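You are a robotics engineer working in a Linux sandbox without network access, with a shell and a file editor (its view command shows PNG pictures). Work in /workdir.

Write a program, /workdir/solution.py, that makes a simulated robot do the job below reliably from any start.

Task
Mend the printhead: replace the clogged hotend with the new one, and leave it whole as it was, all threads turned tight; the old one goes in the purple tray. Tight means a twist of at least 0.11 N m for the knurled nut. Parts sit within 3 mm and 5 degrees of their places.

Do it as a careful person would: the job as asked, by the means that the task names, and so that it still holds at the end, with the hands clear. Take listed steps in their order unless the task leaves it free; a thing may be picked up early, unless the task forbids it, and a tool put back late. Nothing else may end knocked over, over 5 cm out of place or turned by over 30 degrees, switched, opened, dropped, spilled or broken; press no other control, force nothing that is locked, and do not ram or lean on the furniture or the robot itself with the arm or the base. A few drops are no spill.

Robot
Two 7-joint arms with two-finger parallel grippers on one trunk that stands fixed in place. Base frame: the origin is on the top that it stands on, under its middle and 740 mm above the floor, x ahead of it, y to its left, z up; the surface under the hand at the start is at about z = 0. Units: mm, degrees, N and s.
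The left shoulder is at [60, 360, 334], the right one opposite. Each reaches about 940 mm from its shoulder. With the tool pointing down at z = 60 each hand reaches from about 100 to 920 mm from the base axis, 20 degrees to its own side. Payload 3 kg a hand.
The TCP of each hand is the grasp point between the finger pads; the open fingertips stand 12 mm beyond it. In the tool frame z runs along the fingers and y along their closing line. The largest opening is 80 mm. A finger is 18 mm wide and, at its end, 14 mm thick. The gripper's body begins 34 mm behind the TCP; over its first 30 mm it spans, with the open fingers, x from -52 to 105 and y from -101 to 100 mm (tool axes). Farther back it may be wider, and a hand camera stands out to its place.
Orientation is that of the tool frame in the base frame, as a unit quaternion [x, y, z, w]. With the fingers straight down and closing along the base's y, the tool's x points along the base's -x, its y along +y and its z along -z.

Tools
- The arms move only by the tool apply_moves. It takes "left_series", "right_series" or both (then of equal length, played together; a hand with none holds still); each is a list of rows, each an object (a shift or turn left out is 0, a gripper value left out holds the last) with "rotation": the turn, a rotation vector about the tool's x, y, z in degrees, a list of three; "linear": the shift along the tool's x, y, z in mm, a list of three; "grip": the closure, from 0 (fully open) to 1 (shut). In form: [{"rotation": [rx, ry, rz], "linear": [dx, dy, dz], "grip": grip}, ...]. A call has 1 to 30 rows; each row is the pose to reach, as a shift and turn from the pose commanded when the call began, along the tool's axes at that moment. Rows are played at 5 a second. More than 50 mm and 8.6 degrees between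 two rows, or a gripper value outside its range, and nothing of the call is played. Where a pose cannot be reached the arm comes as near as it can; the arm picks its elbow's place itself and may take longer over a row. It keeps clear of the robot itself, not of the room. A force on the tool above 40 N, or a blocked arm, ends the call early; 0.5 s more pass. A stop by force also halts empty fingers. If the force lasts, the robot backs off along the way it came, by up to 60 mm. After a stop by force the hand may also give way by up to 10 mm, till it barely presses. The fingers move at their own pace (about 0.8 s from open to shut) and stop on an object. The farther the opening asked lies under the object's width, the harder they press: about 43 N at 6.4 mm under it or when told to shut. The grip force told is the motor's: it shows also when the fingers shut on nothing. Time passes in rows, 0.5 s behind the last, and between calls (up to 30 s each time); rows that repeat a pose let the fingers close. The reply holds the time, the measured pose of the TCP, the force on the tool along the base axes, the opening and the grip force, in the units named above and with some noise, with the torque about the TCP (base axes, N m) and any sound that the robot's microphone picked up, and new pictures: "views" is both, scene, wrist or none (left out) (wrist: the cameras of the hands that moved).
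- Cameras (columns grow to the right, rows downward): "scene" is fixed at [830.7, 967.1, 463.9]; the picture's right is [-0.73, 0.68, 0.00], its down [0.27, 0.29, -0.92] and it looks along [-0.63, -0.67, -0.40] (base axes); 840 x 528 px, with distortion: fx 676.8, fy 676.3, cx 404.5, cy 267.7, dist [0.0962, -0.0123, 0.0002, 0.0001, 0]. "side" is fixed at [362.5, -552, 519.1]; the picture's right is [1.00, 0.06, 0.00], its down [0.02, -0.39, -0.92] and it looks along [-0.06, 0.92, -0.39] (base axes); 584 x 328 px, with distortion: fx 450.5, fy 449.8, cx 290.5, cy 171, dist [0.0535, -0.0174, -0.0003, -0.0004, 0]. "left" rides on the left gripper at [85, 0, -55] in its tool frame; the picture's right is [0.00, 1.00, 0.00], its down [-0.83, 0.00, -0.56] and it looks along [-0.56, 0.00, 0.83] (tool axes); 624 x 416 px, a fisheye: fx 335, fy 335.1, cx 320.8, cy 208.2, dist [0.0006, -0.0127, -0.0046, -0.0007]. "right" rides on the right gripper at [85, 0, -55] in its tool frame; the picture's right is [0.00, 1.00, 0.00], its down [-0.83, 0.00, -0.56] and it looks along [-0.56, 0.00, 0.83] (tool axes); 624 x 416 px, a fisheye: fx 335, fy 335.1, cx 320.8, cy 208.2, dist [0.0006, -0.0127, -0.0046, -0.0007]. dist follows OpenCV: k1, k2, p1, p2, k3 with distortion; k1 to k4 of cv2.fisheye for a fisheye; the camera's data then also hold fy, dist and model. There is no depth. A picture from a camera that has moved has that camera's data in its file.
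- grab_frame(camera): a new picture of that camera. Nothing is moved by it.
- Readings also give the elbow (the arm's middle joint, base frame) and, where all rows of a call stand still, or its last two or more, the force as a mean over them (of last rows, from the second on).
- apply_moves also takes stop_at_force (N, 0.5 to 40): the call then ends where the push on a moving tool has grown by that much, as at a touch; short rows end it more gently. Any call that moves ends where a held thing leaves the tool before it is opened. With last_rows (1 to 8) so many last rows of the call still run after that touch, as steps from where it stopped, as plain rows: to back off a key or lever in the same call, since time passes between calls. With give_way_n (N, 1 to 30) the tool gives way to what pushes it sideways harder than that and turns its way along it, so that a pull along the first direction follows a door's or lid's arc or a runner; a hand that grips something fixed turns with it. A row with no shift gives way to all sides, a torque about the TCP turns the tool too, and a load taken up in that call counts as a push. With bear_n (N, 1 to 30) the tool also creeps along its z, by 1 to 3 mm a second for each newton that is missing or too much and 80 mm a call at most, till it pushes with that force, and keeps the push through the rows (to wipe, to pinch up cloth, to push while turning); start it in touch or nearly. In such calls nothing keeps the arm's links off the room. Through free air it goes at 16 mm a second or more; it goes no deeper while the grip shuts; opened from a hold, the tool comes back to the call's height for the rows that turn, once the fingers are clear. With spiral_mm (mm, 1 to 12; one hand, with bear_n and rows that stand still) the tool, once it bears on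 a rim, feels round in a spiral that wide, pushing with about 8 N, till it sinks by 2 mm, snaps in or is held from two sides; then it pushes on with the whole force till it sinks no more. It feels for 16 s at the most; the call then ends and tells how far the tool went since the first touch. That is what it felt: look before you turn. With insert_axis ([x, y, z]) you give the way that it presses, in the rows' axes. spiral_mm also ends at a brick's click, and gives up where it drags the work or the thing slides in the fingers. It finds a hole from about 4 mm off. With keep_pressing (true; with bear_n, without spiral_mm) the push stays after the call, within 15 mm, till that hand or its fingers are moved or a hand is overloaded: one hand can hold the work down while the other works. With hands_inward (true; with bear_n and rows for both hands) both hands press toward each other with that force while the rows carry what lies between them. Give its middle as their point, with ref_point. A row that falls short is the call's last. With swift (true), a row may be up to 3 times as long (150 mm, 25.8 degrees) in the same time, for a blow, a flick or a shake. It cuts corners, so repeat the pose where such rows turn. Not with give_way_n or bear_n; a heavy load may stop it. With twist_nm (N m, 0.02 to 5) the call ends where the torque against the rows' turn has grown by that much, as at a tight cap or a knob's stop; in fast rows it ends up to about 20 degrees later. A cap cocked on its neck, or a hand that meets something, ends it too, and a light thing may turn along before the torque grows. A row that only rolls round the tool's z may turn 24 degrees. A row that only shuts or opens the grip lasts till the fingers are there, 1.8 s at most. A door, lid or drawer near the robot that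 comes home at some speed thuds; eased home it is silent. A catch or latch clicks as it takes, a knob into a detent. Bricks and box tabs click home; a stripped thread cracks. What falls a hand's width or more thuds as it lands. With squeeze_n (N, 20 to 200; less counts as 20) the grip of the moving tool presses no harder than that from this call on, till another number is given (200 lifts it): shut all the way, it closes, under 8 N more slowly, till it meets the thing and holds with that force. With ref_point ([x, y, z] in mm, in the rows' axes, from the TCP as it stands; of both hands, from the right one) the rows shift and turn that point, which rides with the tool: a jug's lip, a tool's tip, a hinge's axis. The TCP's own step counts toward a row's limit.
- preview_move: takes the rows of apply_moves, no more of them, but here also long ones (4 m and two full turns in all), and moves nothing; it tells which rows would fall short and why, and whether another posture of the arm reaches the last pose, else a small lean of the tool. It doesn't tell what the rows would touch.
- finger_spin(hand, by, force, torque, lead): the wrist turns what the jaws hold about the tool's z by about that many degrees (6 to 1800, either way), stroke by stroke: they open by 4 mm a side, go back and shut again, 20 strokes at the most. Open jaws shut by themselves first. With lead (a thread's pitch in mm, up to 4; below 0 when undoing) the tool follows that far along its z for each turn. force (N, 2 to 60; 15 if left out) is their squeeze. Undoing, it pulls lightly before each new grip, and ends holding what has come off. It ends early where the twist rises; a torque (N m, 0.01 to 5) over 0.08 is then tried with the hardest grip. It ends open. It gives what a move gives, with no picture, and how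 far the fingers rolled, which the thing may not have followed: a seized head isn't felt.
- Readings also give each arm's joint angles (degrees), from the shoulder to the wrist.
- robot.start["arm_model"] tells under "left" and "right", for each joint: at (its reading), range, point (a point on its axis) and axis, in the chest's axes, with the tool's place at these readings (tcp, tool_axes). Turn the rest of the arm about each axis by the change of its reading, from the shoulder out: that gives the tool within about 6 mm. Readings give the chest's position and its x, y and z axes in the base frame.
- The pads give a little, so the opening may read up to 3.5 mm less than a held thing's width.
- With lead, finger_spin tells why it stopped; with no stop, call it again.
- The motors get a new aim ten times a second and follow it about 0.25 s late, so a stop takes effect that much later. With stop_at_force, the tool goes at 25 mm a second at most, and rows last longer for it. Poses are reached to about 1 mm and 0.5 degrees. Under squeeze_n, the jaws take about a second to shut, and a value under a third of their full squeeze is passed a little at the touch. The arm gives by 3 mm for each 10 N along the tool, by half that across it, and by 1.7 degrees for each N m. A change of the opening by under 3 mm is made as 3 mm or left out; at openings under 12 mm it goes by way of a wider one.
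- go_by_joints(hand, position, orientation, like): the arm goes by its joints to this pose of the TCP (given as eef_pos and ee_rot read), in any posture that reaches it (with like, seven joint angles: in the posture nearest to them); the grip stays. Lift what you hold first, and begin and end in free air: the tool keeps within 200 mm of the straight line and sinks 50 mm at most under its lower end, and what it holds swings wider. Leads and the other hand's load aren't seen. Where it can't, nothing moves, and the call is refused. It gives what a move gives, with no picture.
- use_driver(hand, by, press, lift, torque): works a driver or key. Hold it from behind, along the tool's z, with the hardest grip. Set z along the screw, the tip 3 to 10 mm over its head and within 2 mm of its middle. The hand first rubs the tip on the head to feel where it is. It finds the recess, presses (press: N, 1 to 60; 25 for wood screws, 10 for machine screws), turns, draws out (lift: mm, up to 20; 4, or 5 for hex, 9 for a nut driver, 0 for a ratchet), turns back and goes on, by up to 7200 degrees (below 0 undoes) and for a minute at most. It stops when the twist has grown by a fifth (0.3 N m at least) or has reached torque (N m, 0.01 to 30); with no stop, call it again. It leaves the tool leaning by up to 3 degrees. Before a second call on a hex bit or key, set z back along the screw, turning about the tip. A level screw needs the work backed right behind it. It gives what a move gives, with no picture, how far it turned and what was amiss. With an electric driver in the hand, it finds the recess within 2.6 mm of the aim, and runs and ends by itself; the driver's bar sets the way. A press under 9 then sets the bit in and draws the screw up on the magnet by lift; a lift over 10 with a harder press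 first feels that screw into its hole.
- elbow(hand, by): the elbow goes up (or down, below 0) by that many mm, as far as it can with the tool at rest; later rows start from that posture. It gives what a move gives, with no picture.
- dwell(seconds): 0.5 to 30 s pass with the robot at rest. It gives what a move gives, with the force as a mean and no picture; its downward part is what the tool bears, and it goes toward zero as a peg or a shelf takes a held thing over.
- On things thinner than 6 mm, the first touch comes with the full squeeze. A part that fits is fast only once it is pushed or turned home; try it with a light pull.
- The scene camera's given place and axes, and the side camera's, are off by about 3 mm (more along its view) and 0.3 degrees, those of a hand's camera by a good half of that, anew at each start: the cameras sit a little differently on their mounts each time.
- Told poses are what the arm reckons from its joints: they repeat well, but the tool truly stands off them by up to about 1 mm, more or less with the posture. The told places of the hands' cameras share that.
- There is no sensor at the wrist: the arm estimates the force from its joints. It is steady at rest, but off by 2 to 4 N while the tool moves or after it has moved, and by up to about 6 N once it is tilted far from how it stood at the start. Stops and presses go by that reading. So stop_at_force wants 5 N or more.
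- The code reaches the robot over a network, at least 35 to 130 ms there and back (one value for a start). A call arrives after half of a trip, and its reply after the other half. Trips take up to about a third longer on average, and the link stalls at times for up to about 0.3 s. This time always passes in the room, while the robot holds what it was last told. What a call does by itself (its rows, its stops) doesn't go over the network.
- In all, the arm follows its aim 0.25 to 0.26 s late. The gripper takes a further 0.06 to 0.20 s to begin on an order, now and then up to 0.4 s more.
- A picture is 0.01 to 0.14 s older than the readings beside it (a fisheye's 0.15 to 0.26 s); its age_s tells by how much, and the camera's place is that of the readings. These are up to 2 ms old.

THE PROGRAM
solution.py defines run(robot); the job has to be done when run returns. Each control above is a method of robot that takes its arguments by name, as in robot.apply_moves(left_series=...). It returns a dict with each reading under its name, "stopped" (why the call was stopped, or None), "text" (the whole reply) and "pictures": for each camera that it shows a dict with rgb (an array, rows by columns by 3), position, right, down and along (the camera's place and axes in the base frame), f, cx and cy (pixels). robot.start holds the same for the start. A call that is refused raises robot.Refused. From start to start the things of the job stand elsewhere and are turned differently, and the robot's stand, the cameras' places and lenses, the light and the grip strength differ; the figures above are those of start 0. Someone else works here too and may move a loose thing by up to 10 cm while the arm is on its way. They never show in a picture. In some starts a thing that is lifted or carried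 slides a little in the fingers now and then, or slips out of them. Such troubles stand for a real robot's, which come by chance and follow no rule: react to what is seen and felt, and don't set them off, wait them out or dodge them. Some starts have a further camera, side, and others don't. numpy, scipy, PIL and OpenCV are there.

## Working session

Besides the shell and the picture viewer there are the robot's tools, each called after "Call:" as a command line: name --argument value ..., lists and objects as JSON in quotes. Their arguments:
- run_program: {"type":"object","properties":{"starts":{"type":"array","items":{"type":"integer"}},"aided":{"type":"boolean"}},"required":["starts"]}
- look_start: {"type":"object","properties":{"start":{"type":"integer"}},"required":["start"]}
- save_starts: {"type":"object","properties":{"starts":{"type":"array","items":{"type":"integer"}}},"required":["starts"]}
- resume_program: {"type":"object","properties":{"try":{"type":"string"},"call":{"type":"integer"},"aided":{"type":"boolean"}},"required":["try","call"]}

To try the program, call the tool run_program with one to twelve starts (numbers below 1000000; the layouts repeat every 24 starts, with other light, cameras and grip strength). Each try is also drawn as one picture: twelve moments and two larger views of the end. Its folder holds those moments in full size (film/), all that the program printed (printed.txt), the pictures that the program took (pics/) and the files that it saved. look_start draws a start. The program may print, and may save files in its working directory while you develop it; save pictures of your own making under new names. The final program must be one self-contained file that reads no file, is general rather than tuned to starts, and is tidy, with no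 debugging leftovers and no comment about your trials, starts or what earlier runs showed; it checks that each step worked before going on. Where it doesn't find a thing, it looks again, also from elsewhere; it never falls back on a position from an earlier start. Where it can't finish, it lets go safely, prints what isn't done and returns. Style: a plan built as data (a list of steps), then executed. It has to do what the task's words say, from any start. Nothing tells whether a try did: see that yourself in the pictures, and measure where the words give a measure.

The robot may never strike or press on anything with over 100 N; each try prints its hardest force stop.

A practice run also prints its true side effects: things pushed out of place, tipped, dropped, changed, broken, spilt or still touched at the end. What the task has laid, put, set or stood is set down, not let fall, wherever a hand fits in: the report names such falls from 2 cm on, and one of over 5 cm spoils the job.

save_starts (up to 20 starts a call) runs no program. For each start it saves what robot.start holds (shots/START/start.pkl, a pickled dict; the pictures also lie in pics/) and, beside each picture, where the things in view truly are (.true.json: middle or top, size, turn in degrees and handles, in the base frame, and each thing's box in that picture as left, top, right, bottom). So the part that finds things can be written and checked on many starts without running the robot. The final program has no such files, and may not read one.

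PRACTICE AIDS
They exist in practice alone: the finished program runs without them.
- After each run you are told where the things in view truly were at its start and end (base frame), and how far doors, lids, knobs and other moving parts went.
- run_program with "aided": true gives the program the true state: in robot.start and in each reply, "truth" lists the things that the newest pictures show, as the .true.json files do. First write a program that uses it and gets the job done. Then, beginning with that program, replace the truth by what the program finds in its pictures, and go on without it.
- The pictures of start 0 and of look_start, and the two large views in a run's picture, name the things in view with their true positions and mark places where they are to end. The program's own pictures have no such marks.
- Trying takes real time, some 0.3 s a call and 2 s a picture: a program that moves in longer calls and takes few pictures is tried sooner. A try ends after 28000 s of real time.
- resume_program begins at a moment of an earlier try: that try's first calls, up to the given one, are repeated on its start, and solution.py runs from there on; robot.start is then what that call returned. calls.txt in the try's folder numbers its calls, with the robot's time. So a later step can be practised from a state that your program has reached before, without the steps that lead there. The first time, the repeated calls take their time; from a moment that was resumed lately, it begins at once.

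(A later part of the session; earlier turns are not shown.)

Call:
run_program --starts '[500,505,510,515]' --aided false

```text
start 500: the program ran to its end; ended at 1078 s after 559 calls; force stops 1, the hardest at 40 N; side effects: none; picture: runs/029_start500/film.png
truly, at the start (base frame, mm): head carriage middle [178.0, -92.0, 51.0], turned 163.0 degrees; new hotend middle [263.0, 321.0, 11.0], turned 56.0 degrees; neck clamp middle [179.0, -88.0, 52.0], turned 163.0 degrees; cooling duct middle [194.0, -41.0, 52.0], turned 163.0 degrees; fan shroud middle [185.0, -69.0, 64.0], turned 163.0 degrees; head fan middle [185.0, -69.0, 76.0], turned 163.0 degrees; fan grille middle [185.0, -69.0, 88.0], turned 163.0 degrees; knurled nut middle [198.0, -94.0, 98.0], turned 163.0 degrees; knurled nut middle [172.0, -44.0, 98.0], turned 163.0 degrees; clogged hotend middle [186.0, -65.0, 45.0], turned 163.0 degrees; purple tray top [147.0, 180.0, 4.0], turned 115.0 degrees
truly, at the end (base frame, mm): head carriage middle [182.0, -87.0, 51.0], turned 162.0 degrees; new hotend middle [190.0, -61.0, 45.0], turned 163.0 degrees; neck clamp middle [184.0, -84.0, 52.0], turned 162.0 degrees; cooling duct middle [198.0, -37.0, 52.0], turned 162.0 degrees; fan shroud middle [190.0, -65.0, 64.0], turned 163.0 degrees; head fan middle [190.0, -64.0, 76.0], turned 163.0 degrees; fan grille middle [190.0, -65.0, 88.0], turned 162.0 degrees; knurled nut middle [203.0, -90.0, 98.0], turned -173.0 degrees; knurled nut middle [177.0, -39.0, 98.0], turned -111.0 degrees; clogged hotend middle [148.0, 183.0, 15.0], turned 178.0 degrees; purple tray top [147.0, 180.0, 4.0], turned 115.0 degrees
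finished, real 5798 s, clock 1078

start 505: the program ran to its end; ended at 865 s after 487 calls; force stops 0; side effects: none; picture: runs/029_start505/film.png
truly, at the start (base frame, mm): head carriage middle [565.0, -240.0, 51.0], turned 113.0 degrees; new hotend middle [436.0, -85.0, 11.0], turned -92.0 degrees; neck clamp middle [569.0, -239.0, 52.0], turned 113.0 degrees; cooling duct middle [614.0, -220.0, 52.0], turned 113.0 degrees; fan shroud middle [588.0, -231.0, 64.0], turned 113.0 degrees; head fan middle [588.0, -231.0, 76.0], turned 113.0 degrees; fan grille middle [588.0, -231.0, 88.0], turned 113.0 degrees; knurled nut middle [577.0, -257.0, 98.0], turned 113.0 degrees; knurled nut middle [598.0, -205.0, 98.0], turned 113.0 degrees; clogged hotend middle [591.0, -230.0, 45.0], turned 113.0 degrees; purple tray top [336.0, 39.0, 4.0], turned -146.0 degrees; leaflet middle [365.0, -383.0, 133.0], turned 131.0 degrees; purple tray middle [336.0, 39.0, 14.0], turned -146.0 degrees
truly, at the end (base frame, mm): head carriage middle [566.0, -241.0, 51.0], turned 112.0 degrees; new hotend middle [592.0, -230.0, 45.0], turned 112.0 degrees; neck clamp middle [570.0, -240.0, 52.0], turned 112.0 degrees; cooling duct middle [616.0, -222.0, 52.0], turned 112.0 degrees; fan shroud middle [589.0, -232.0, 64.0], turned 112.0 degrees; head fan middle [589.0, -233.0, 76.0], turned 112.0 degrees; fan grille middle [589.0, -232.0, 88.0], turned 112.0 degrees; knurled nut middle [578.0, -258.0, 98.0], turned -157.0 degrees; knurled nut middle [600.0, -206.0, 98.0], turned -2.0 degrees; clogged hotend middle [337.0, 42.0, 15.0], turned 149.0 degrees; purple tray top [336.0, 39.0, 4.0], turned -146.0 degrees
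finished, real 4425 s, clock 865

start 510: the program ran to its end; ended at 1182 s after 673 calls; force stops 0; side effects: none; picture: runs/029_start510/film.png
truly, at the start (base frame, mm): head carriage middle [290.0, 275.0, 51.0], turned -139.0 degrees; new hotend middle [225.0, 431.0, 11.0], turned -44.0 degrees; neck clamp middle [287.0, 278.0, 52.0], turned -139.0 degrees; cooling duct middle [255.0, 315.0, 52.0], turned -139.0 degrees; fan shroud middle [274.0, 293.0, 64.0], turned -139.0 degrees; head fan middle [274.0, 293.0, 76.0], turned -139.0 degrees; fan grille middle [274.0, 293.0, 88.0], turned -139.0 degrees; knurled nut middle [302.0, 291.0, 98.0], turned -139.0 degrees; knurled nut middle [246.0, 295.0, 98.0], turned -139.0 degrees; clogged hotend middle [272.0, 295.0, 45.0], turned -139.0 degrees; purple tray top [81.0, 166.0, 4.0], turned -138.0 degrees; leaflet middle [533.0, 142.0, 133.0], turned -143.0 degrees; sun gear middle [293.0, -18.0, 19.0], turned -140.0 degrees; leaflet middle [793.0, -121.0, 133.0], turned 45.0 degrees
truly, at the end (base frame, mm): head carriage middle [290.0, 275.0, 51.0], turned -139.0 degrees; new hotend middle [272.0, 296.0, 45.0], turned -140.0 degrees; neck clamp middle [288.0, 278.0, 52.0], turned -139.0 degrees; cooling duct middle [256.0, 316.0, 52.0], turned -140.0 degrees; fan shroud middle [274.0, 294.0, 64.0], turned -139.0 degrees; head fan middle [275.0, 293.0, 76.0], turned -139.0 degrees; fan grille middle [275.0, 293.0, 88.0], turned -139.0 degrees; knurled nut middle [302.0, 291.0, 98.0], turned -98.0 degrees; knurled nut middle [246.0, 295.0, 98.0], turned -98.0 degrees; clogged hotend middle [78.0, 168.0, 15.0], turned -141.0 degrees; purple tray top [81.0, 166.0, 4.0],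 turned -138.0 degrees
Trying to put in the new hotend: the new hotend is not where it was
finished, real 5775 s, clock 1182

start 515: the program ran to its end; ended at 1118 s after 600 calls; force stops 0; side effects: none; picture: runs/029_start515/film.png
truly, at the start (base frame, mm): head carriage middle [326.0, 530.0, 51.0], turned -140.0 degrees; new hotend middle [240.0, 290.0, 11.0], turned -102.0 degrees; neck clamp middle [323.0, 533.0, 52.0], turned -140.0 degrees; cooling duct middle [291.0, 570.0, 52.0], turned -140.0 degrees; fan shroud middle [310.0, 548.0, 64.0], turned -140.0 degrees; head fan middle [310.0, 548.0, 76.0], turned -140.0 degrees; fan grille middle [310.0, 548.0, 88.0], turned -140.0 degrees; knurled nut middle [338.0, 546.0, 98.0], turned -140.0 degrees; knurled nut middle [282.0, 550.0, 98.0], turned -140.0 degrees; clogged hotend middle [308.0, 551.0, 45.0], turned -140.0 degrees; purple tray top [81.0, 166.0, 4.0], turned -138.0 degrees; leaflet middle [567.0, 211.0, 133.0], turned -151.0 degrees; leaflet middle [793.0, -121.0, 133.0], turned 45.0 degrees; sun gear middle [293.0, -18.0, 19.0], turned -140.0 degrees
truly, at the end (base frame, mm): head carriage middle [325.0, 532.0, 51.0], turned -140.0 degrees; new hotend middle [308.0, 554.0, 45.0], turned -140.0 degrees; neck clamp middle [323.0, 536.0, 52.0], turned -140.0 degrees; cooling duct middle [292.0, 573.0, 52.0], turned -140.0 degrees; fan shroud middle [311.0, 551.0, 64.0], turned -140.0 degrees; head fan middle [311.0, 551.0, 76.0], turned -140.0 degrees; fan grille middle [311.0, 551.0, 88.0], turned -140.0 degrees; knurled nut middle [338.0, 548.0, 98.0], turned -107.0 degrees; knurled nut middle [282.0, 553.0, 98.0], turned -161.0 degrees; clogged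 hotend middle [81.0, 171.0, 15.0], turned -140.0 degrees; purple tray top [81.0, 166.0, 4.0], turned -138.0 degrees
finished, real 6255 s, clock 1118
```

```bash
cd /workdir; for s in 500 505 510 515; do echo "== $s"; grep -E "!!!|tighten|REFUSED|passed its limit" runs/029_start$s/log.txt | cut -c1-330; grep -E "match follow_part" runs/029_start$s/log.txt | cut -c1-110; done
```

```text
== 500
   REFUSED go<swing<travel [103.   3. -58. 161.  12.  59.  -8.] it found no way there; nothing moved
353 619.5  0+12s r feel<sinks<thread_on [229.7  23.4  67.5] n17 e[-0.7  0.1 -4.1] F [-2 -1  0] w 51.6 25.3 [ 75  13  -7 152   6  16  -8] stopped in row 16 (right hand): the force on the tool passed its limit at 40 N (the readings are from after the stop); the commanded pose is now the measured one
480 850.1  0+168s r tighten<fasten<_run_code [234.5 -24.  107.1]  F [-2  2 -1] w 28.1 0.1 [ 32   1  31 160  -1  19  21] fingers rolled: 171.0 strokes: 3 stopped: the twist at the wrist rose to the torque asked for
528 1008.5  0+360s r tighten<fasten<_run_code [211.2  28.2 106.3]  F [-1  2 -1] w 28.1 0.0 [ 60   5   8 153  -2  21  72] fingers rolled: 240.0 strokes: 7
529 1029.2  0+144s r tighten<fasten<_run_code [211.3  28.  106.4]  F [-2  2  0] w 28.1 0.0 [ 40   6  27 153  -7  22 -95] fingers rolled: 2.0 strokes: 2 stopped: the twist at the wrist rose to the torque asked for
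!!! finished, real 5798 s, clock 1078
        match follow_part new hotend q 0.79 [ 0.42 -1.1  -1.55 -0.17  0.    0.09] 
        match follow_part clamp q 0.85 [-0.26  0.17 -2.99 -1.39  0.23  0.1 ] 
        match follow_part duct q 0.78 [ 0.23  0.22 -2.67 -0.21  0.03 -0.08] 
        match follow_part shroud q 0.86 [-0.54  0.19 -2.74 -0.15  0.03  0.22] 
        match follow_part fan q 0.71 [ 0.11 -0.43 -2.65  0.02  0.07 -0.04] 
        match follow_part grille q 0.93 [ 0.08  0.26 -2.67  0.08 -0.11  0.09] 
        match follow_part rear nut q 0.69 [-0.24  0.05 -3.02  0.    0.    0.  ] 
        match follow_part front nut q 0.56 [-0.04  0.34 -2.86  0.    0.   -0.  ] 
== 505
434 741.6  0+172s r tighten<fasten<_run_code [ 577.3 -258.3  106.8]  F [ 0 -1  2] w 28.1 0.1 [ 24  19 -12 132   8  30 -28] fingers rolled: 124.0 strokes: 5 stopped: the twist at the wrist rose to the torque asked for
479 855.4  0+96s r tighten<fasten<_run_code [ 599.8 -207.1  107. ]  F [0 0 0] w 28.1 0.0 [ 37  24 -20 125  15  34  84] fingers rolled: 2.0 strokes: 2 stopped: the twist at the wrist rose to the torque asked for
!!! finished, real 4425 s, clock 865
        match follow_part new hotend q 0.68 [ 0.37  0.01 -2.92 -0.69  0.    0.08] 
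        match follow_part clamp q 0.87 [ 0.01  0.08 -2.93  0.64 -0.24  0.03] 
        match follow_part duct q 0.89 [-0.35  0.02 -2.59  0.43  0.14  0.18] 
        match follow_part shroud q 0.81 [-0.31  0.24 -2.6   0.08  0.05 -0.07] 
        match follow_part fan q 0.85 [-0.57 -0.21 -2.77 -0.35  0.08 -0.05] 
        match follow_part grille q 0.92 [-0.05 -0.29 -2.88  0.11 -0.15 -0.11] 
        match follow_part rear nut q 0.71 [ 0.12 -0.17 -3.23  0.    0.    0.  ] 
        match follow_part front nut q 0.66 [ 0.18  0.06 -2.83  0.    0.    0.  ] 
== 510
   REFUSED go<swing<travel [ 11.  -3. -21. 164. -56.   0. -50.] it found no way there; nothing moved
   REFUSED go<swing<travel [ -3.  -0. -20. 164. -83.  -8. -47.] it found no way there; nothing moved
   REFUSED go<swing<travel [ 78. -25.  -4. 170.  -4.  51.  65.] it found no way there; nothing moved
!!! Trying to put in the new hotend: the new hotend is not where it was
   REFUSED go<swing<travel [ 32.  13.  49. 143.  88.   3. -54.] it found no way there; nothing moved
598 1007.9  0+122s r tighten<fasten<_run_code [302.5 291.1 108. ]  F [0 2 2] w 28.0 0.1 [ 32  55  48  89 -46  58 -91] fingers rolled: 4.0 strokes: 3 stopped: the twist at the wrist rose to the torque asked for
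658 1166.2  0+140s r tighten<fasten<_run_code [245.4 295.8 106.9]  F [1 2 1] w 28.0 0.2 [ 60  41  17  96 -15  46 -71] fingers rolled: 12.0 strokes: 2 stopped: the twist at the wrist rose to the torque asked for
!!! finished, real 5775 s, clock 1182
        match follow_part new hotend q 0.64 [-0.6   0.12 -3.09 -0.74  0.   -0.37] 
        match follow_part clamp q 0.84 [-0.52  0.09 -2.55 -0.32 -0.14  0.14] 
        match follow_part duct q 0.80 [-0.56  0.16 -2.95 -0.06 -0.61 -0.21] 
        match follow_part shroud q 0.81 [-0.52 -0.24 -2.83  0.02 -0.12  0.17] 
        match follow_part fan q 0.67 [-0.6   0.26 -3.25 -0.59  0.05 -0.07] 
        match follow_part grille q 0.75 [-0.66 -0.28 -2.89  0.05 -0.   -0.07] 
        match follow_part rear nut q 0.67 [ 0.17  0.09 -3.45  0.    0.    0.  ] 
        match follow_part front nut q 0.58 [-0.17  0.03 -3.52  0.    0.    0.  ] 
== 515
528 896.2  0+243s l tighten<fasten<_run_code [337.1 584.  107.3]  F [-1  0  0] w 28.1 0.0 [-17  -2 -23 164  -3  18 -74] fingers rolled: 100.0 strokes: 4 stopped: the twist at the wrist rose to the torque asked for
575 1032.8  0+264s l tighten<fasten<_run_code [280.5 588.4 107. ]  F [-2 -1  0] w 28.1 0.1 [-86 -10  47 170  23  19 -32] fingers rolled: 240.0 strokes: 4
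576 1062.8  0+259s l tighten<fasten<_run_code [280.4 588.4 106.6]  F [-1  0 -1] w 27.2 0.0 [-40  -8  -8 171  -5  17 -76] fingers rolled: 240.0 strokes: 5
577 1086.5  0+195s l tighten<fasten<_run_code [280.6 588.7 105.9]  F [-1  0  0] w 28.0 0.0 [ -26   -8  -23  171  -11   17 -157] fingers rolled: 81.0 strokes: 4 stopped: the twist at the wrist rose to the torque asked for
!!! finished, real 6255 s, clock 1118
        match follow_part new hotend q 0.75 [-0.2   0.83 -1.25 -0.45  0.    0.13] 
        match follow_part clamp q 0.76 [-0.41  0.16 -2.68  0.16 -0.37 -0.12] 
        match follow_part duct q 0.74 [-0.1   0.27 -3.15  0.31  0.06 -0.15] 
        match follow_part shroud q 0.83 [-0.54  0.11 -2.45  0.06  0.03 -0.28] 
        match follow_part fan q 0.81 [-0.58  0.38 -2.35 -0.18  0.07  0.21] 
        match follow_part grille q 0.93 [-0.08  0.21 -2.81  0.27 -0.08  0.13] 
        match follow_part rear nut q 0.75 [ 0.04 -0.01 -3.02  0.    0.    0.  ] 
        match follow_part front nut q 0.69 [ 0.05  0.1  -3.2   0.    0.   -0.  ] 
```

View /workdir/runs/029_start500/film.png

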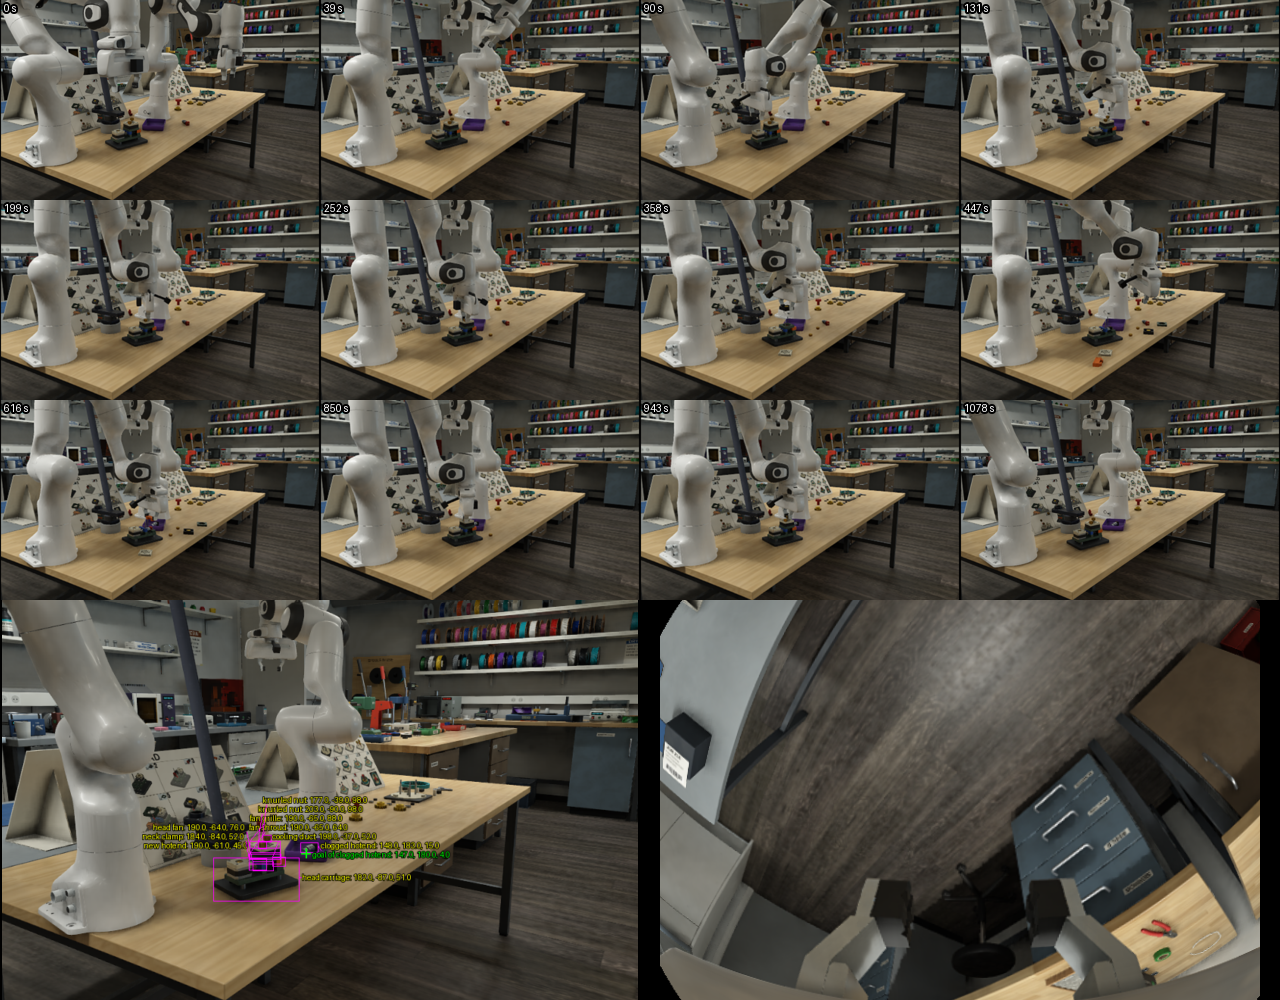

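```bash
cd /workdir; cat src/a_geometry.py src/d_vision.py | head -340; cat dev/build.sh
```

```text
"""Replace the clogged hotend of a printhead and put the head together again.

Units are mm, degrees and N. A pose is a 4 x 4 matrix in the base frame. Each thing has its own
frame, with the origin under its middle; on the head, +y points from the nozzle to the motor.
"""
import copy
import itertools
import re
from collections import namedtuple

import cv2
import numpy as np
from numpy.linalg import inv, norm
from scipy import ndimage
from scipy.spatial.transform import Rotation


class Trouble(Exception):
    """A step has not worked."""


# ------------------------------------------------------------------------------------ geometry

UP = np.array([0., 0., 1.])


def pose(x=0., y=0., z=0., rx=0., ry=0., rz=0.):
    """A shift and a rotation vector as a matrix."""
    matrix = np.eye(4)
    matrix[:3, :3] = Rotation.from_rotvec([rx, ry, rz], degrees=True).as_matrix()
    matrix[:3, 3] = x, y, z
    return matrix


def raised(matrix, by):
    return pose(z=by) @ matrix


def motion(start, end):
    """The shift and the rotation vector from one pose to another, in the axes of the first."""
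    step = inv(start) @ end
    return np.r_[step[:3, 3], Rotation.from_matrix(step[:3, :3]).as_rotvec(degrees=True)]


def line(start, end, step):
    """Poses along the straight way, at most `step` mm and 8 degrees apart."""
    way = motion(start, end)
    count = int(max(norm(way[:3]) / step, norm(way[3:]) / 8)) + 1
    return [start @ pose(*way * (k + 1) / count) for k in range(count)]


def carry(matrix, points):
    return np.asarray(points, float) @ matrix[:3, :3].T + matrix[:3, 3]


def unit(vectors):
    return vectors / (norm(vectors, axis=-1, keepdims=True) + 1e-12)


def dot(a, b):
    return (a * b).sum(-1)


def circle(degrees):
    return np.stack([np.cos(np.radians(degrees)), np.sin(np.radians(degrees))], -1)


def yaw_of(matrix):
    return np.degrees(np.arctan2(-matrix[0, 1], matrix[1, 1]))


def wrap(degrees, period=360.):
    return (degrees + period / 2) % period - period / 2


def level(matrix, z):
    """The pose with the same place and heading that stands upright at height `z`."""
    return pose(*matrix[:2, 3], z, rz=yaw_of(matrix))


# -------------------------------------------------------------------------------------- vision

CAMERA = pose(85, 0, -55, rz=90) @ pose(rx=-34.2)
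FINGER_LINE = .69  # below this share of its height, a picture shows the hand itself

# Log red over green, log green over blue and log brightness, each less that of the wooden top:
# the usual value and its spread.
COLOURS = {
    'wood': ((0, -.01, -.1), (.045, .08, .5)),
    'pale': ((-.12, -.18, -.1), (.05, .06, .5)),
    'steel': ((-.15, -.29, -.5), (.06, .08, .45)),
    'dark': ((-.18, -.32, -1.2), (.07, .09, .45)),
    'black': ((-.14, -.28, -1.85), (.09, .12, .55)),
    'green': ((-.26, -.14, -.85), (.08, .1, .5)),
    'brass': ((.09, .6, -.5), (.1, .22, .65)),
    'blue': ((-.57, -.87, -.6), (.17, .22, .6)),
    'orange': ((.5, .5, -.5), (.16, .24, .6)),
    'red': ((.76, -.05, -.75), (.2, .17, .6)),
    'purple': ((.28, -1.1, -.6), (.19, .3, .6)),
}


def gripper(opening):
    """Fingers and palm in the tool frame."""
    solids = [box(None, 24, -103, 103, -100, -33)]
    for side in (-1, 1):
        for half_x, inner, outer, back, front in ((11, 1.5, 17, -9, 14), (13, 2, 32, -40, -8)):
            solids.append(box(None, half_x, *sorted(side * (opening / 2 + np.array([inner, outer]))), back, front))
    return Shape(solids)


class View:
    """One picture of a hand camera, with the pose of the tool that took it."""

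    def __init__(self, picture, tcp, opening, mount):
        self.picture, self.mount = picture, mount
        self.tool = pose(*tcp)
        self.tool[:3, :3] = np.array([picture['right'], picture['down'], picture['along']]).T @ CAMERA[:3, :3].T
        self.image = cv2.GaussianBlur(picture['rgb'].astype(np.float32), (0, 0), .6)
        self.blinds = [(gripper(opening), self.tool)]
        self.clear = np.ones(self.image.shape[:2], np.float32)
        self.clear[int(FINGER_LINE * len(self.clear)):] = 0
        logs = np.log(cv2.GaussianBlur(self.image, (0, 0), .8) + 8)
        self.tones = np.dstack([logs[..., 0] - logs[..., 1], logs[..., 1] - logs[..., 2], logs.mean(2)])
        some = self.tones[::3, ::3].reshape(-1, 3)
        wood = some[((some > (.07, .2, 4.5)) & (some < (.27, .46, 6))).all(1)]
        self.tones -= np.median(wood, axis=0) if len(wood) > .02 * len(some) else (.15, .32, 4.9)

    @property
    def eye(self):
        return (self.tool @ self.mount)[:3, 3]

    def project(self, points, correction=np.eye(4)):
        local = carry(inv(self.tool @ self.mount @ correction), points)
        radius = np.hypot(local[..., 0], local[..., 1]) + 1e-9
        angle = np.minimum(np.arctan2(radius, local[..., 2]), 1.3)
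        bent = angle * np.polyval([*self.picture['dist'][::-1], 1], angle * angle) / radius
        p = self.picture
        return local[..., :2] * bent[..., None] * [p['f'], p['fy']] + [p['cx'], p['cy']]

    def shows(self, points):
        pixels = self.project(points)
        seen = ((pixels > 5) & (pixels < np.array(self.image.shape[1::-1]) - 6)).all(-1)
        for shape, place in self.blinds:
            seen &= ~shape.hides(carry(inv(place), points), carry(inv(place), self.eye))
        return seen

    def silhouette(self, solids):
        mask = np.zeros(self.image.shape[:2], np.uint8)
        for solid in solids:
            heights = np.linspace(solid.bottom, solid.top, 6)
            outline = carry(solid.frame, [(*point, z) for point in solid.rim[::4] for z in heights])
            outline = outline[carry(inv(self.tool @ self.mount), outline)[:, 2] > 30]
            if len(outline):
                cv2.fillConvexPoly(mask, cv2.convexHull(self.project(outline).astype(np.int32)), 1)
        return mask

    def without(self, solids, colours=None):
        """The same view, with nothing to see where these solids show; with `colours`, only where they show in those."""
        view, hidden = copy.copy(self), np.zeros(self.clear.shape, bool)
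        for solid in sorted(solids, key=lambda solid: carry(solid.frame, solid.top * UP)[2]):
            if solid.colour or not colours:
                hidden[self.silhouette([solid]) > 0] = not colours or solid.colour in colours
        view.clear = self.clear * ~ndimage.binary_dilation(hidden, iterations=2)
        return view

    def likeness(self, colour):
        usual, spread = np.array(COLOURS[colour], np.float32)
        return np.exp(-.35 * (((self.tones - usual) / spread) ** 2).sum(2))

    def spread_out(self, image, grid):
        """The image's values where a grid of points shows in it, and how well each point is seen."""
        columns, rows = np.moveaxis(self.project(grid).astype(np.float32), -1, 0)
        values, seen = (cv2.remap(layer, columns, rows, cv2.INTER_LINEAR) for layer in (image, self.clear))
        rays = self.eye - grid
        return values, seen * np.maximum(rays[..., 2], 0) ** 2 / dot(rays, rays) ** 2

    def contrast(self, pixels, normals, offsets):
        """How fast the colour changes along each normal, at offsets half a pixel apart."""
        steps = np.r_[offsets[0] - .5, offsets, offsets[-1] + .5]
        profile = 0
        for aside in (-.7, 0, .7):
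            at = (pixels + aside * normals[:, ::-1] * [1, -1])[:, None] + steps[:, None] * normals[:, None]
            at = at.astype(np.float32)
            profile = profile + cv2.remap(self.image, at[..., 0], at[..., 1], cv2.INTER_CUBIC) / 3
        return norm(profile[:, 2:] - profile[:, :-2], axis=2)


def sight(view, shape, place, free):
    """Where the shape's edges should show, their normals, and how they move with each unknown."""
    edges = shape.edges(carry(inv(place), view.eye))
    edges = edges[view.shows(carry(place, edges[:, :3]))]
    points = carry(place, edges[:, :3])
    pixels = view.project(points)
    normals = unit(view.project(carry(place, edges[:, :3] + .2 * edges[:, 3:])) - pixels)[:, ::-1] * [1, -1]
    slopes = []
    for k in free:
        nudge = pose(*np.eye(6)[k % 6] * .01)
        moved = view.project(carry(place @ nudge, edges[:, :3])) if k < 6 else view.project(points, nudge)
        slopes.append(dot(moved - pixels, normals) / .01)
    return pixels, normals, np.array(slopes).T


def snap(views, shape, guess, spans):
    """The pose within `spans` of the guess at which most edges meet a contrast, and its score."""
    free = np.flatnonzero(spans)
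    total, count, trials = 0, 0, None
    for view in views:
        pixels, normals, slopes = sight(view, shape, guess, free)
        if len(pixels) < 10:
            continue
        if trials is None:
            travel = np.percentile(np.abs(slopes), 80, axis=0) * np.array(spans)[free]
            trials = np.array(list(itertools.product(*(
                np.linspace(-span, span, 2 * int(np.clip(far / 1.3, 1, 11)) + 1)
                for span, far in zip(np.array(spans)[free], travel)))), np.float32)
        reach = int(np.abs(slopes).max(0) @ np.array(spans)[free]) + 6
        contrast = np.sqrt(view.contrast(pixels, normals, np.arange(-reach, reach + .1, .5)))
        ridge = ndimage.gaussian_filter1d(contrast, 1) - ndimage.gaussian_filter1d(contrast, 7)
        index = np.rint(2 * (trials @ slopes.T.astype(np.float32) + reach)).astype(int)
        total = total + np.minimum(ridge, 1.5)[np.arange(len(pixels)), index].sum(1)
        count += len(pixels)
    if not count:
        return guess, 0.
    step = np.zeros(6)
    step[free] = trials[total.argmax()]
    return guess @ pose(*step), total.max() / count


def fit(views, shape, guess, slack):
    """Lay the shape's edges on those in the pictures; returns the pose and the share that agrees.

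    `slack` is how far each of the pose's six numbers may be off the guess; with six more numbers,
    the camera's place on its mount is found as well.
    """
    slack = np.array(slack, float)
    free = np.flatnonzero(slack)
    place, moved, share = guess, np.zeros(len(free)), 0.
    for reach in (3.5, 2.5, 2, 1.5, 1.5):
        offsets = np.arange(-reach - .5, reach + .6, .5)
        slopes, misses, strengths = [], [], []
        for view in views:
            pixels, normals, slope = sight(view, shape, place, free)
            if len(pixels) < 10:
                continue
            contrast = view.contrast(pixels, normals, offsets)
            before, middle, after = contrast[:, :-2], contrast[:, 1:-1], contrast[:, 2:]
            peaks = (middle >= before) * (middle > after) * middle
            best = np.arange(len(pixels)), (peaks * np.exp(-.8 * (offsets[1:-1] / reach) ** 2)).argmax(1)
            bend = np.minimum((before - 2 * middle + after)[best], -1e-6)
            slopes.append(slope)
            misses.append(offsets[1:-1][best[1]] + np.clip(.25 * (before - after)[best] / bend, -.25, .25))
            strengths.append(np.clip((peaks[best] - 3) / 10, 0, 1))
        if not slopes:
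            return guess, 0.
        slope, miss, strength = np.vstack(slopes), np.hstack(misses), np.hstack(strengths)
        change, prior = np.zeros(len(free)), slack[free] ** -2
        for _ in range(8):
            weight = 4 * strength / (1 + (4 * (miss - slope @ change) / reach) ** 2) ** 2
            change = np.linalg.solve(np.diag(prior) + slope.T @ (slope * weight[:, None]),
                                     slope.T @ (weight * miss) - prior * moved)
        moved += change
        step = np.zeros(12)
        step[free] = change
        place = place @ pose(*step[:6])
        for view in views:
            view.mount = view.mount @ pose(*step[6:])
        share = ((np.abs(miss - slope @ change) < .7) & (strength > .15)).mean()
    return place, share


def ground(low, high, step, z=0.):
    """A level grid of points."""
    x, y = np.meshgrid(np.arange(low[0], high[0], step), np.arange(low[1], high[1], step), indexing='ij')
    return np.dstack([x, y, np.full(x.shape, z)])


def colour_marks(shape, on_table):
    """Points on top of a shape, grouped by their colour and height; round it there is wood, or anything else."""
    corners = np.vstack([carry(s.frame, np.c_[s.rim, np.full(len(s.rim), z)])
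                         for s in shape.solids for z in (s.bottom, s.top)])
    low, high = corners.min(0), corners.max(0)
    step = np.sqrt(np.prod((high - low)[:2])) / 9
    points = ground(low + step / 2, high, step).reshape(-1, 3)
    owners = [None] * len(points)
    for solid in shape.solids:
        middle = carry(solid.frame, [0, 0, (solid.top + solid.bottom) / 2])
        top = middle[2] + (solid.top - solid.bottom) / 2 * abs(solid.frame[2, 2])
        for k in np.flatnonzero(solid.distance(points + middle * UP) < 0):
            if solid.colour and (owners[k] is None or top >= owners[k][1] - .5):
                owners[k] = solid.colour, round(top)
    marks = {owner: points[[o == owner for o in owners], :2] for owner in set(owners) if owner}
    outward = np.clip(1.4 * circle(np.arange(0, 360, 15)), -1, 1)
    marks[('wood', 4) if on_table else None] = (low + high)[:2] / 2 + outward * ((high - low)[:2] / 2 + 9)
    return marks


def colour_scores(views, side, middle, span, step, floor=0.):
    """How well a thing's colours show round a point: the places, the headings, and a score for each pair."""
    low, high = middle[:2] - span, middle[:2] + span
    marks = colour_marks(side.shape, floor == 0)
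    rim = int(max(norm(points, axis=1).max() for points in marks.values()) / step) + 2
    maps, shown = {}, [key for key in marks if key]
    for colour in {colour for colour, _ in shown}:
        layers = [view.likeness(colour) for view in views]
        for height in (height for other, height in shown if other == colour):
            grid = ground(low - rim * step, high + rim * step, step, floor + height)
            values, weights = np.array([v.spread_out(layer, grid) for v, layer in zip(views, layers)]).swapaxes(0, 1)
            maps[colour, height] = ((values * weights).sum(0) / (weights.sum(0) + 1e-9)).astype(np.float32)
    maps[None] = (1 - maps[max(shown, key=lambda key: len(marks[key]))]) ** 2
    rows, columns = grid.shape[0] - 2 * rim, grid.shape[1] - 2 * rim
    yaws, scores = np.arange(0, max(side.period, 1), 10), []
    for yaw in yaws:
        logs = []
        for key, points in marks.items():
            cells = rim + np.rint(points @ pose(rz=yaw)[:2, :2].T / step).astype(int)
            logs.append(np.log(sum(maps[key][i:i + rows, j:j + columns] for i, j in cells) / len(cells) + .03))
        scores.append(np.exp(np.average(logs, axis=0, weights=[len(points) ** .5 for points in marks.values()])))
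    return grid[rim:-rim, rim:-rim], yaws, np.array(scores)


def search(views, side, middle, span, step, floor=0.):
    """The likeliest places of a thing at the height `floor`, by its colours: (score, pose), best first."""
    places, yaws, scores = colour_scores(views, side, middle, span, step, floor)
    scores, turns, found = scores.max(0), scores.argmax(0), []
    for _ in range(3):
        best = np.unravel_index(scores.argmax(), scores.shape)
        found.append((scores[best], pose(*places[best][:2], floor, rz=yaws[turns[best]])))
        scores[norm(places - places[best], axis=2) < 40] = 0
    return found


#!/bin/bash
# build.sh            -> final program;  build.sh 'python settings' -> with harness
cd /workdir; cat src/[a-z]_*.py > solution.py
if [ -n "$1" ]; then cat dev/harness.py >> solution.py; printf '%s\n' "$1" >> solution.py; fi
python3 -c "import ast;ast.parse(open('/workdir/solution.py').read())" && wc -l solution.py
```

```bash
cd /workdir; L=runs/029_start515/log.txt; n=$(grep -n "==== step 18" $L | cut -d: -f1); tail -n +$n $L | grep -vE "match|go<|pic " | cut -c1-150 | sed -n 8,48p; echo; L=runs/029_start510/log.txt; grep -n -B12 -A12 "not where it was" $L | grep -v "match best" | cut -c1-170
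```

```text
542 910.3  0+ 4s l grip<close_on<pick [525.5 538.5  15.1] n1 e[ 0.1 -0.1 -0.2] F [-1 -1  1] w 17.0 18.8 [-25  29   3 135  -5  16 -96]
544 912.5  0+ 8s l rise<approach<bring [525.  538.7 155.5] n6 e[ 0.3 -0.5 -0.5] F [-2  0 -2] w 17.0 18.4 [-28   8   7 138  -1  34 -99]
549 918.2  0+ 5s l move<thread_on<fasten [280.8 588.8 126.2] n3 e[-0.   0.7 -0.1] F [-1  0  1] w 17.0 18.7 [-103  -26   70  168   51   32 -100]
550 919.0  0+ 3s l grip<look<thread_on [280.8 588.6 126.4] n1 e[-0.1  0.5 -0.3] F [-1  0  1] w 17.0 18.7 [-103  -26   70  168   51   32 -100]
552 920.0  0+ 4s l move<thread_on<fasten [280.7 588.5 119.7] n2 e[ 0.6  0.  -0.6] F [-1 -1  0] w 17.0 18.5 [-105  -24   73  167   52   30 -101]
553 921.8  0+12s l feel<sinks<thread_on [280.8 588.3 111.6] n6 e[ 0.5 -0.1 -0.2] F [-1  1  0] w 17.0 19.1 [-108  -22   76  167   51   27 -100]
554 922.5  0+ 8s l grip<look<fasten [280.8 588.3 111.6] n1 e[ 0.5 -0.1 -0.2] F [-1  1  0] w 17.0 19.1 [-108  -22   76  167   51   27 -100]
557 924.3  0+ 1s l move<fasten<_run_code [280.8 588.3 111.6] n1 e[ 0.6  0.  -0.4] F [0 0 1] w 27.0 0.0 [-108  -22   76  167   51   27 -100]
560 930.0  0+37s l strokes<fasten<_run_code [280.7 588.9 110.3] n21 e[ 0.8 -0.7  0.4] F [-2  3  0] w 17.0 18.8 [ -98  -14   63  169   37   22 -163]
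561 936.5  0+40s l strokes<fasten<_run_code [280.6 587.8 110.3] n24 e[-0.3 -0.7 -0.1] F [-2 -4  1] w 17.0 17.1 [ -99  -15   64  169   37   22 -163]
562 943.1  0+39s l strokes<fasten<_run_code [280.6 588.8 109.7] n24 e[ 0.7 -0.8 -0. ] F [-4  2  0] w 17.3 18.3 [-100  -15   65  169   38   22 -163]
563 944.3  0+13s l feel<comes_off<fasten [280.5 588.6 109.8] n8 e[ 0.5 -0.9  9.9] F [-1 -1 -1] w 17.3 18.4 [-100  -15   64  169   38   22 -163] stoppe
564 945.1  0+ 8s l move<comes_off<fasten [280.6 588.6 109.8] n1 e[ 0.5 -0.8 -0.1] F [-4  1 -1] w 17.3 17.8 [-100  -15   64  169   38   22 -163]
565 951.2  0+38s l strokes<fasten<_run_code [280.6 588.4 109.4] n24 e[ 0.3 -0.8 -0.2] F [-3  2  0] w 17.0 17.9 [-100  -15   65  169   38   22 -164]
566 957.4  0+40s l strokes<fasten<_run_code [280.6 587.8 108.3] n24 e[-0.3 -0.7  0.4] F [-2 -2  2] w 17.2 16.9 [-101  -14   66  169   38   22 -164]
567 964.0  0+46s l strokes<fasten<_run_code [280.4 588.1 107.9] n24 e[-0.  -0.9  0.3] F [-4  2  1] w 17.3 17.5 [-102  -15   67  169   39   22 -164]
568 970.3  0+47s l strokes<fasten<_run_code [280.4 588.2 107.8] n24 e[ 0.1 -0.9 -0.1] F [-3  1  1] w 17.0 16.6 [-102  -15   68  169   39   22 -164]
569 976.5  0+48s l strokes<fasten<_run_code [280.4 587.9 107.4] n24 e[-0.2 -0.9 -0.2] F [-2 -5  2] w 17.0 17.3 [-103  -15   68  168   40   22 -165]
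570 983.0  0+53s l strokes<fasten<_run_code [280.6 588.5 106.2] n24 e[ 0.4 -0.8  0.6] F [-4  0  1] w 17.2 16.8 [-104  -15   70  168   40   22 -165]
571 989.3  0+43s l strokes<fasten<_run_code [280.6 588.5 106.2] n24 e[ 0.4 -0.8  0.1] F [-4  0  0] w 17.2 27.3 [-105  -15   70  168   42   22 -166]
572 995.4  0+42s l strokes<fasten<_run_code [280.6 588.2 105.9] n24 e[ 0.1 -0.7 -0.1] F [-4  2  1] w 17.2 29.2 [-105  -16   71  168   42   22 -166]
573 996.9  0+ 8s l grip<fasten<_run_code [280.6 588.2 105.9] n1 e[ 0.1 -0.7 -0.1] F [-1 -1  0] w 25.0 0.0 [-105  -16   71  168   42   22 -166]
574 997.6  0+ 2s l move<fasten<_run_code [281.4 588.2 106.5] n1 e[0.1 0.1 0.4] F [-2  0 -1] w 25.0 0.1 [-105  -16   71  168   42   22 -166]
575 1032.8  0+264s l tighten<fasten<_run_code [280.5 588.4 107. ]  F [-2 -1  0] w 28.1 0.1 [-86 -10  47 170  23  19 -32] fingers rolled: 240.0 strokes
576 1062.8  0+259s l tighten<fasten<_run_code [280.4 588.4 106.6]  F [-1  0 -1] w 27.2 0.0 [-40  -8  -8 171  -5  17 -76] fingers rolled: 240.0 strokes
577 1086.5  0+195s l tighten<fasten<_run_code [280.6 588.7 105.9]  F [-1  0  0] w 28.0 0.0 [ -26   -8  -23  171  -11   17 -157] fingers rolled: 81.0 s
578 1087.2  0+ 2s l move<seated<fasten [280.4 588.4 124.9] n1 e[-0.4 -0.  -0. ] F [ 0 -1 -2] w 28.0 0.1 [ -27  -13  -23  171  -13   22 -156]
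579 1087.9  0+ 1s l move<seated<fasten [280.5 588.5 125.4] n1 e[-0.2  0.  -0.5] F [ 0 -2 -2] w 28.0 0.0 [ -27  -13  -23  171  -13   22 -156]
580 1088.9  0+ 2s l grip<look<seated [280.5 588.5 125.4] n1 e[-0.2  0.  -0.5] F [ 0 -2 -2] w 40.0 0.0 [ -27  -13  -23  171  -13   22 -156]
==== step 19 leave the head where it stood after call 581 clock 1088.9 real 6158
583 1090.2  0+ 2s l rise<travel<approach [280.4 588.3 155.6] n2 e[-0.4  0.  -0.6] F [ 0  0 -2] w 40.0 0.1 [ -29  -20  -21  170  -15   30 -154]
586 1098.1  0+ 2s l move<hover<visit [352.5 534.3 131.8] n1 e[-0.1  0.5  0.2] F [-1  0  1] w 56.0 0.0 [-41 -10  11 167   5  23  96]
587 1098.8  0+ 1s l grip<look<hover [352.5 534.3 131.9] n1 e[-0.1  0.5  0.1] F [-1  0  2] w 56.0 0.1 [-41 -10  11 167   5  23  96]
        sightings carriage []
589 1100.2  1+ 2s l move<straddle<slide_head [352.5 534.3 131.9] n1 e[-0.   0.2  0.1] F [-2  0  1] w 56.0 0.0 [-41 -10  11 167   5  23  96]
590 1105.1  0+10s l feel<descend<straddle [352.4 534.9  62. ] n22 e[-0.5 -0.1 -0.1] F [ 0 -2  2] w 56.0 0.0 [-41   7   8 165  -7   8 104]
591 1106.0  0+ 7s l grip<close_on<slide_head [352.4 534.8  62. ] n1 e[-0.5 -0.1 -0.1] F [ 1 -2  2] w 42.0 30.1 [-41   7   8 165  -7   8 104]
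593 1108.0  0+24s l slide_head<put_back<_run_code [353.2 498.7  61.9] n7 e[-2.2 -1.6 -0. ] F [-3 11 -1] w 42.0 29.6 [-36   5   9 168  -8   7 110]
596 1111.3  0+ 3s l rise<slide_head<put_back [352.8 495.4 155.6] n4 e[ 0.1  0.9 -0.6] F [-1 -1 -2] w 52.0 0.0 [-34 -19  12 170   8  29 101]
597 1112.1  0+ 1s l grip<look<slide_head [352.9 495.5 155.3] n1 e[ 0.1  0.7 -0.3] F [-1 -1 -2] w 52.0 0.1 [-35 -19  12 170   8  29 101]
==== step 20 take the hands away after call 598 clock 1112.1 real 6243

509:!!! Trying to put in the new hotend: the new hotend is not where it was
510-324 568.2  0+ 2s r rise<back_off<_run_code [ 178.4 -113.3  104.4] n2 e[ 0.3 -0.2  0.6] F [0 2 1] w 35.8 0.0 [ 13  16  60 150 147 -26 -79]
511-325 571.0  1+ 4s r go<swing<travel [ 184.2 -117.8   59.4] e[0.7 0.  0.7] dq[-4.  0.  3.  0. -0. -0. -0.] F [0 1 2] w 35.8 0.1 [  40    8   40  170   78   -6 -123]
512-326 573.7  0+ 4s r go<swing<travel [199.5 -76.2 230.2] e[-0.2  0.5  0.2] F [0 2 2] w 35.8 0.1 [  66  -34   -3  167   -2   46 -175]
513-327 575.0  0+ 2s r grip<look<views_of [199.7 -76.3 230.4] n1 e[ 0.3 -0.1 -0.4] F [0 2 2] w 80.0 0.0 [  66  -34   -3  167   -2   46 -175]
514-      pic 32 look<views_of<find
515-329 580.1  0+ 7s r go<swing<travel [188.9 -96.5 232.8] e[ 0.8  0.1 -0.2] F [0 2 1] w 80.0 0.1 [ 60 -29   4 160   3  63   1]
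516-330 580.9  0+ 1s r grip<look<views_of [188.8 -96.5 232.8] n1 e[-0.5 -0.5  0.1] F [0 2 1] w 80.0 0.2 [ 60 -29   4 160   3  63   1]
517-      pic 33 look<views_of<find
518-332 585.1  0+ 6s r go<swing<travel [ 279.  -112.9  211.3] e[0.2 0.1 0. ] F [0 0 1] w 80.0 0.0 [  49  -21   -5  159   10   53 -143]
519-333 585.9  0+ 1s r grip<look<views_of [ 279.  -112.9  211.3] n1 e[ 0.2 -0.1 -0.1] F [0 0 1] w 80.0 0.0 [  49  -21   -5  159   10   53 -142]
520-      pic 34 look<views_of<find
521-        match checked new hotend q 0.55 [-0.14  0.38  0.42  0.    0.   -5.63] 
```

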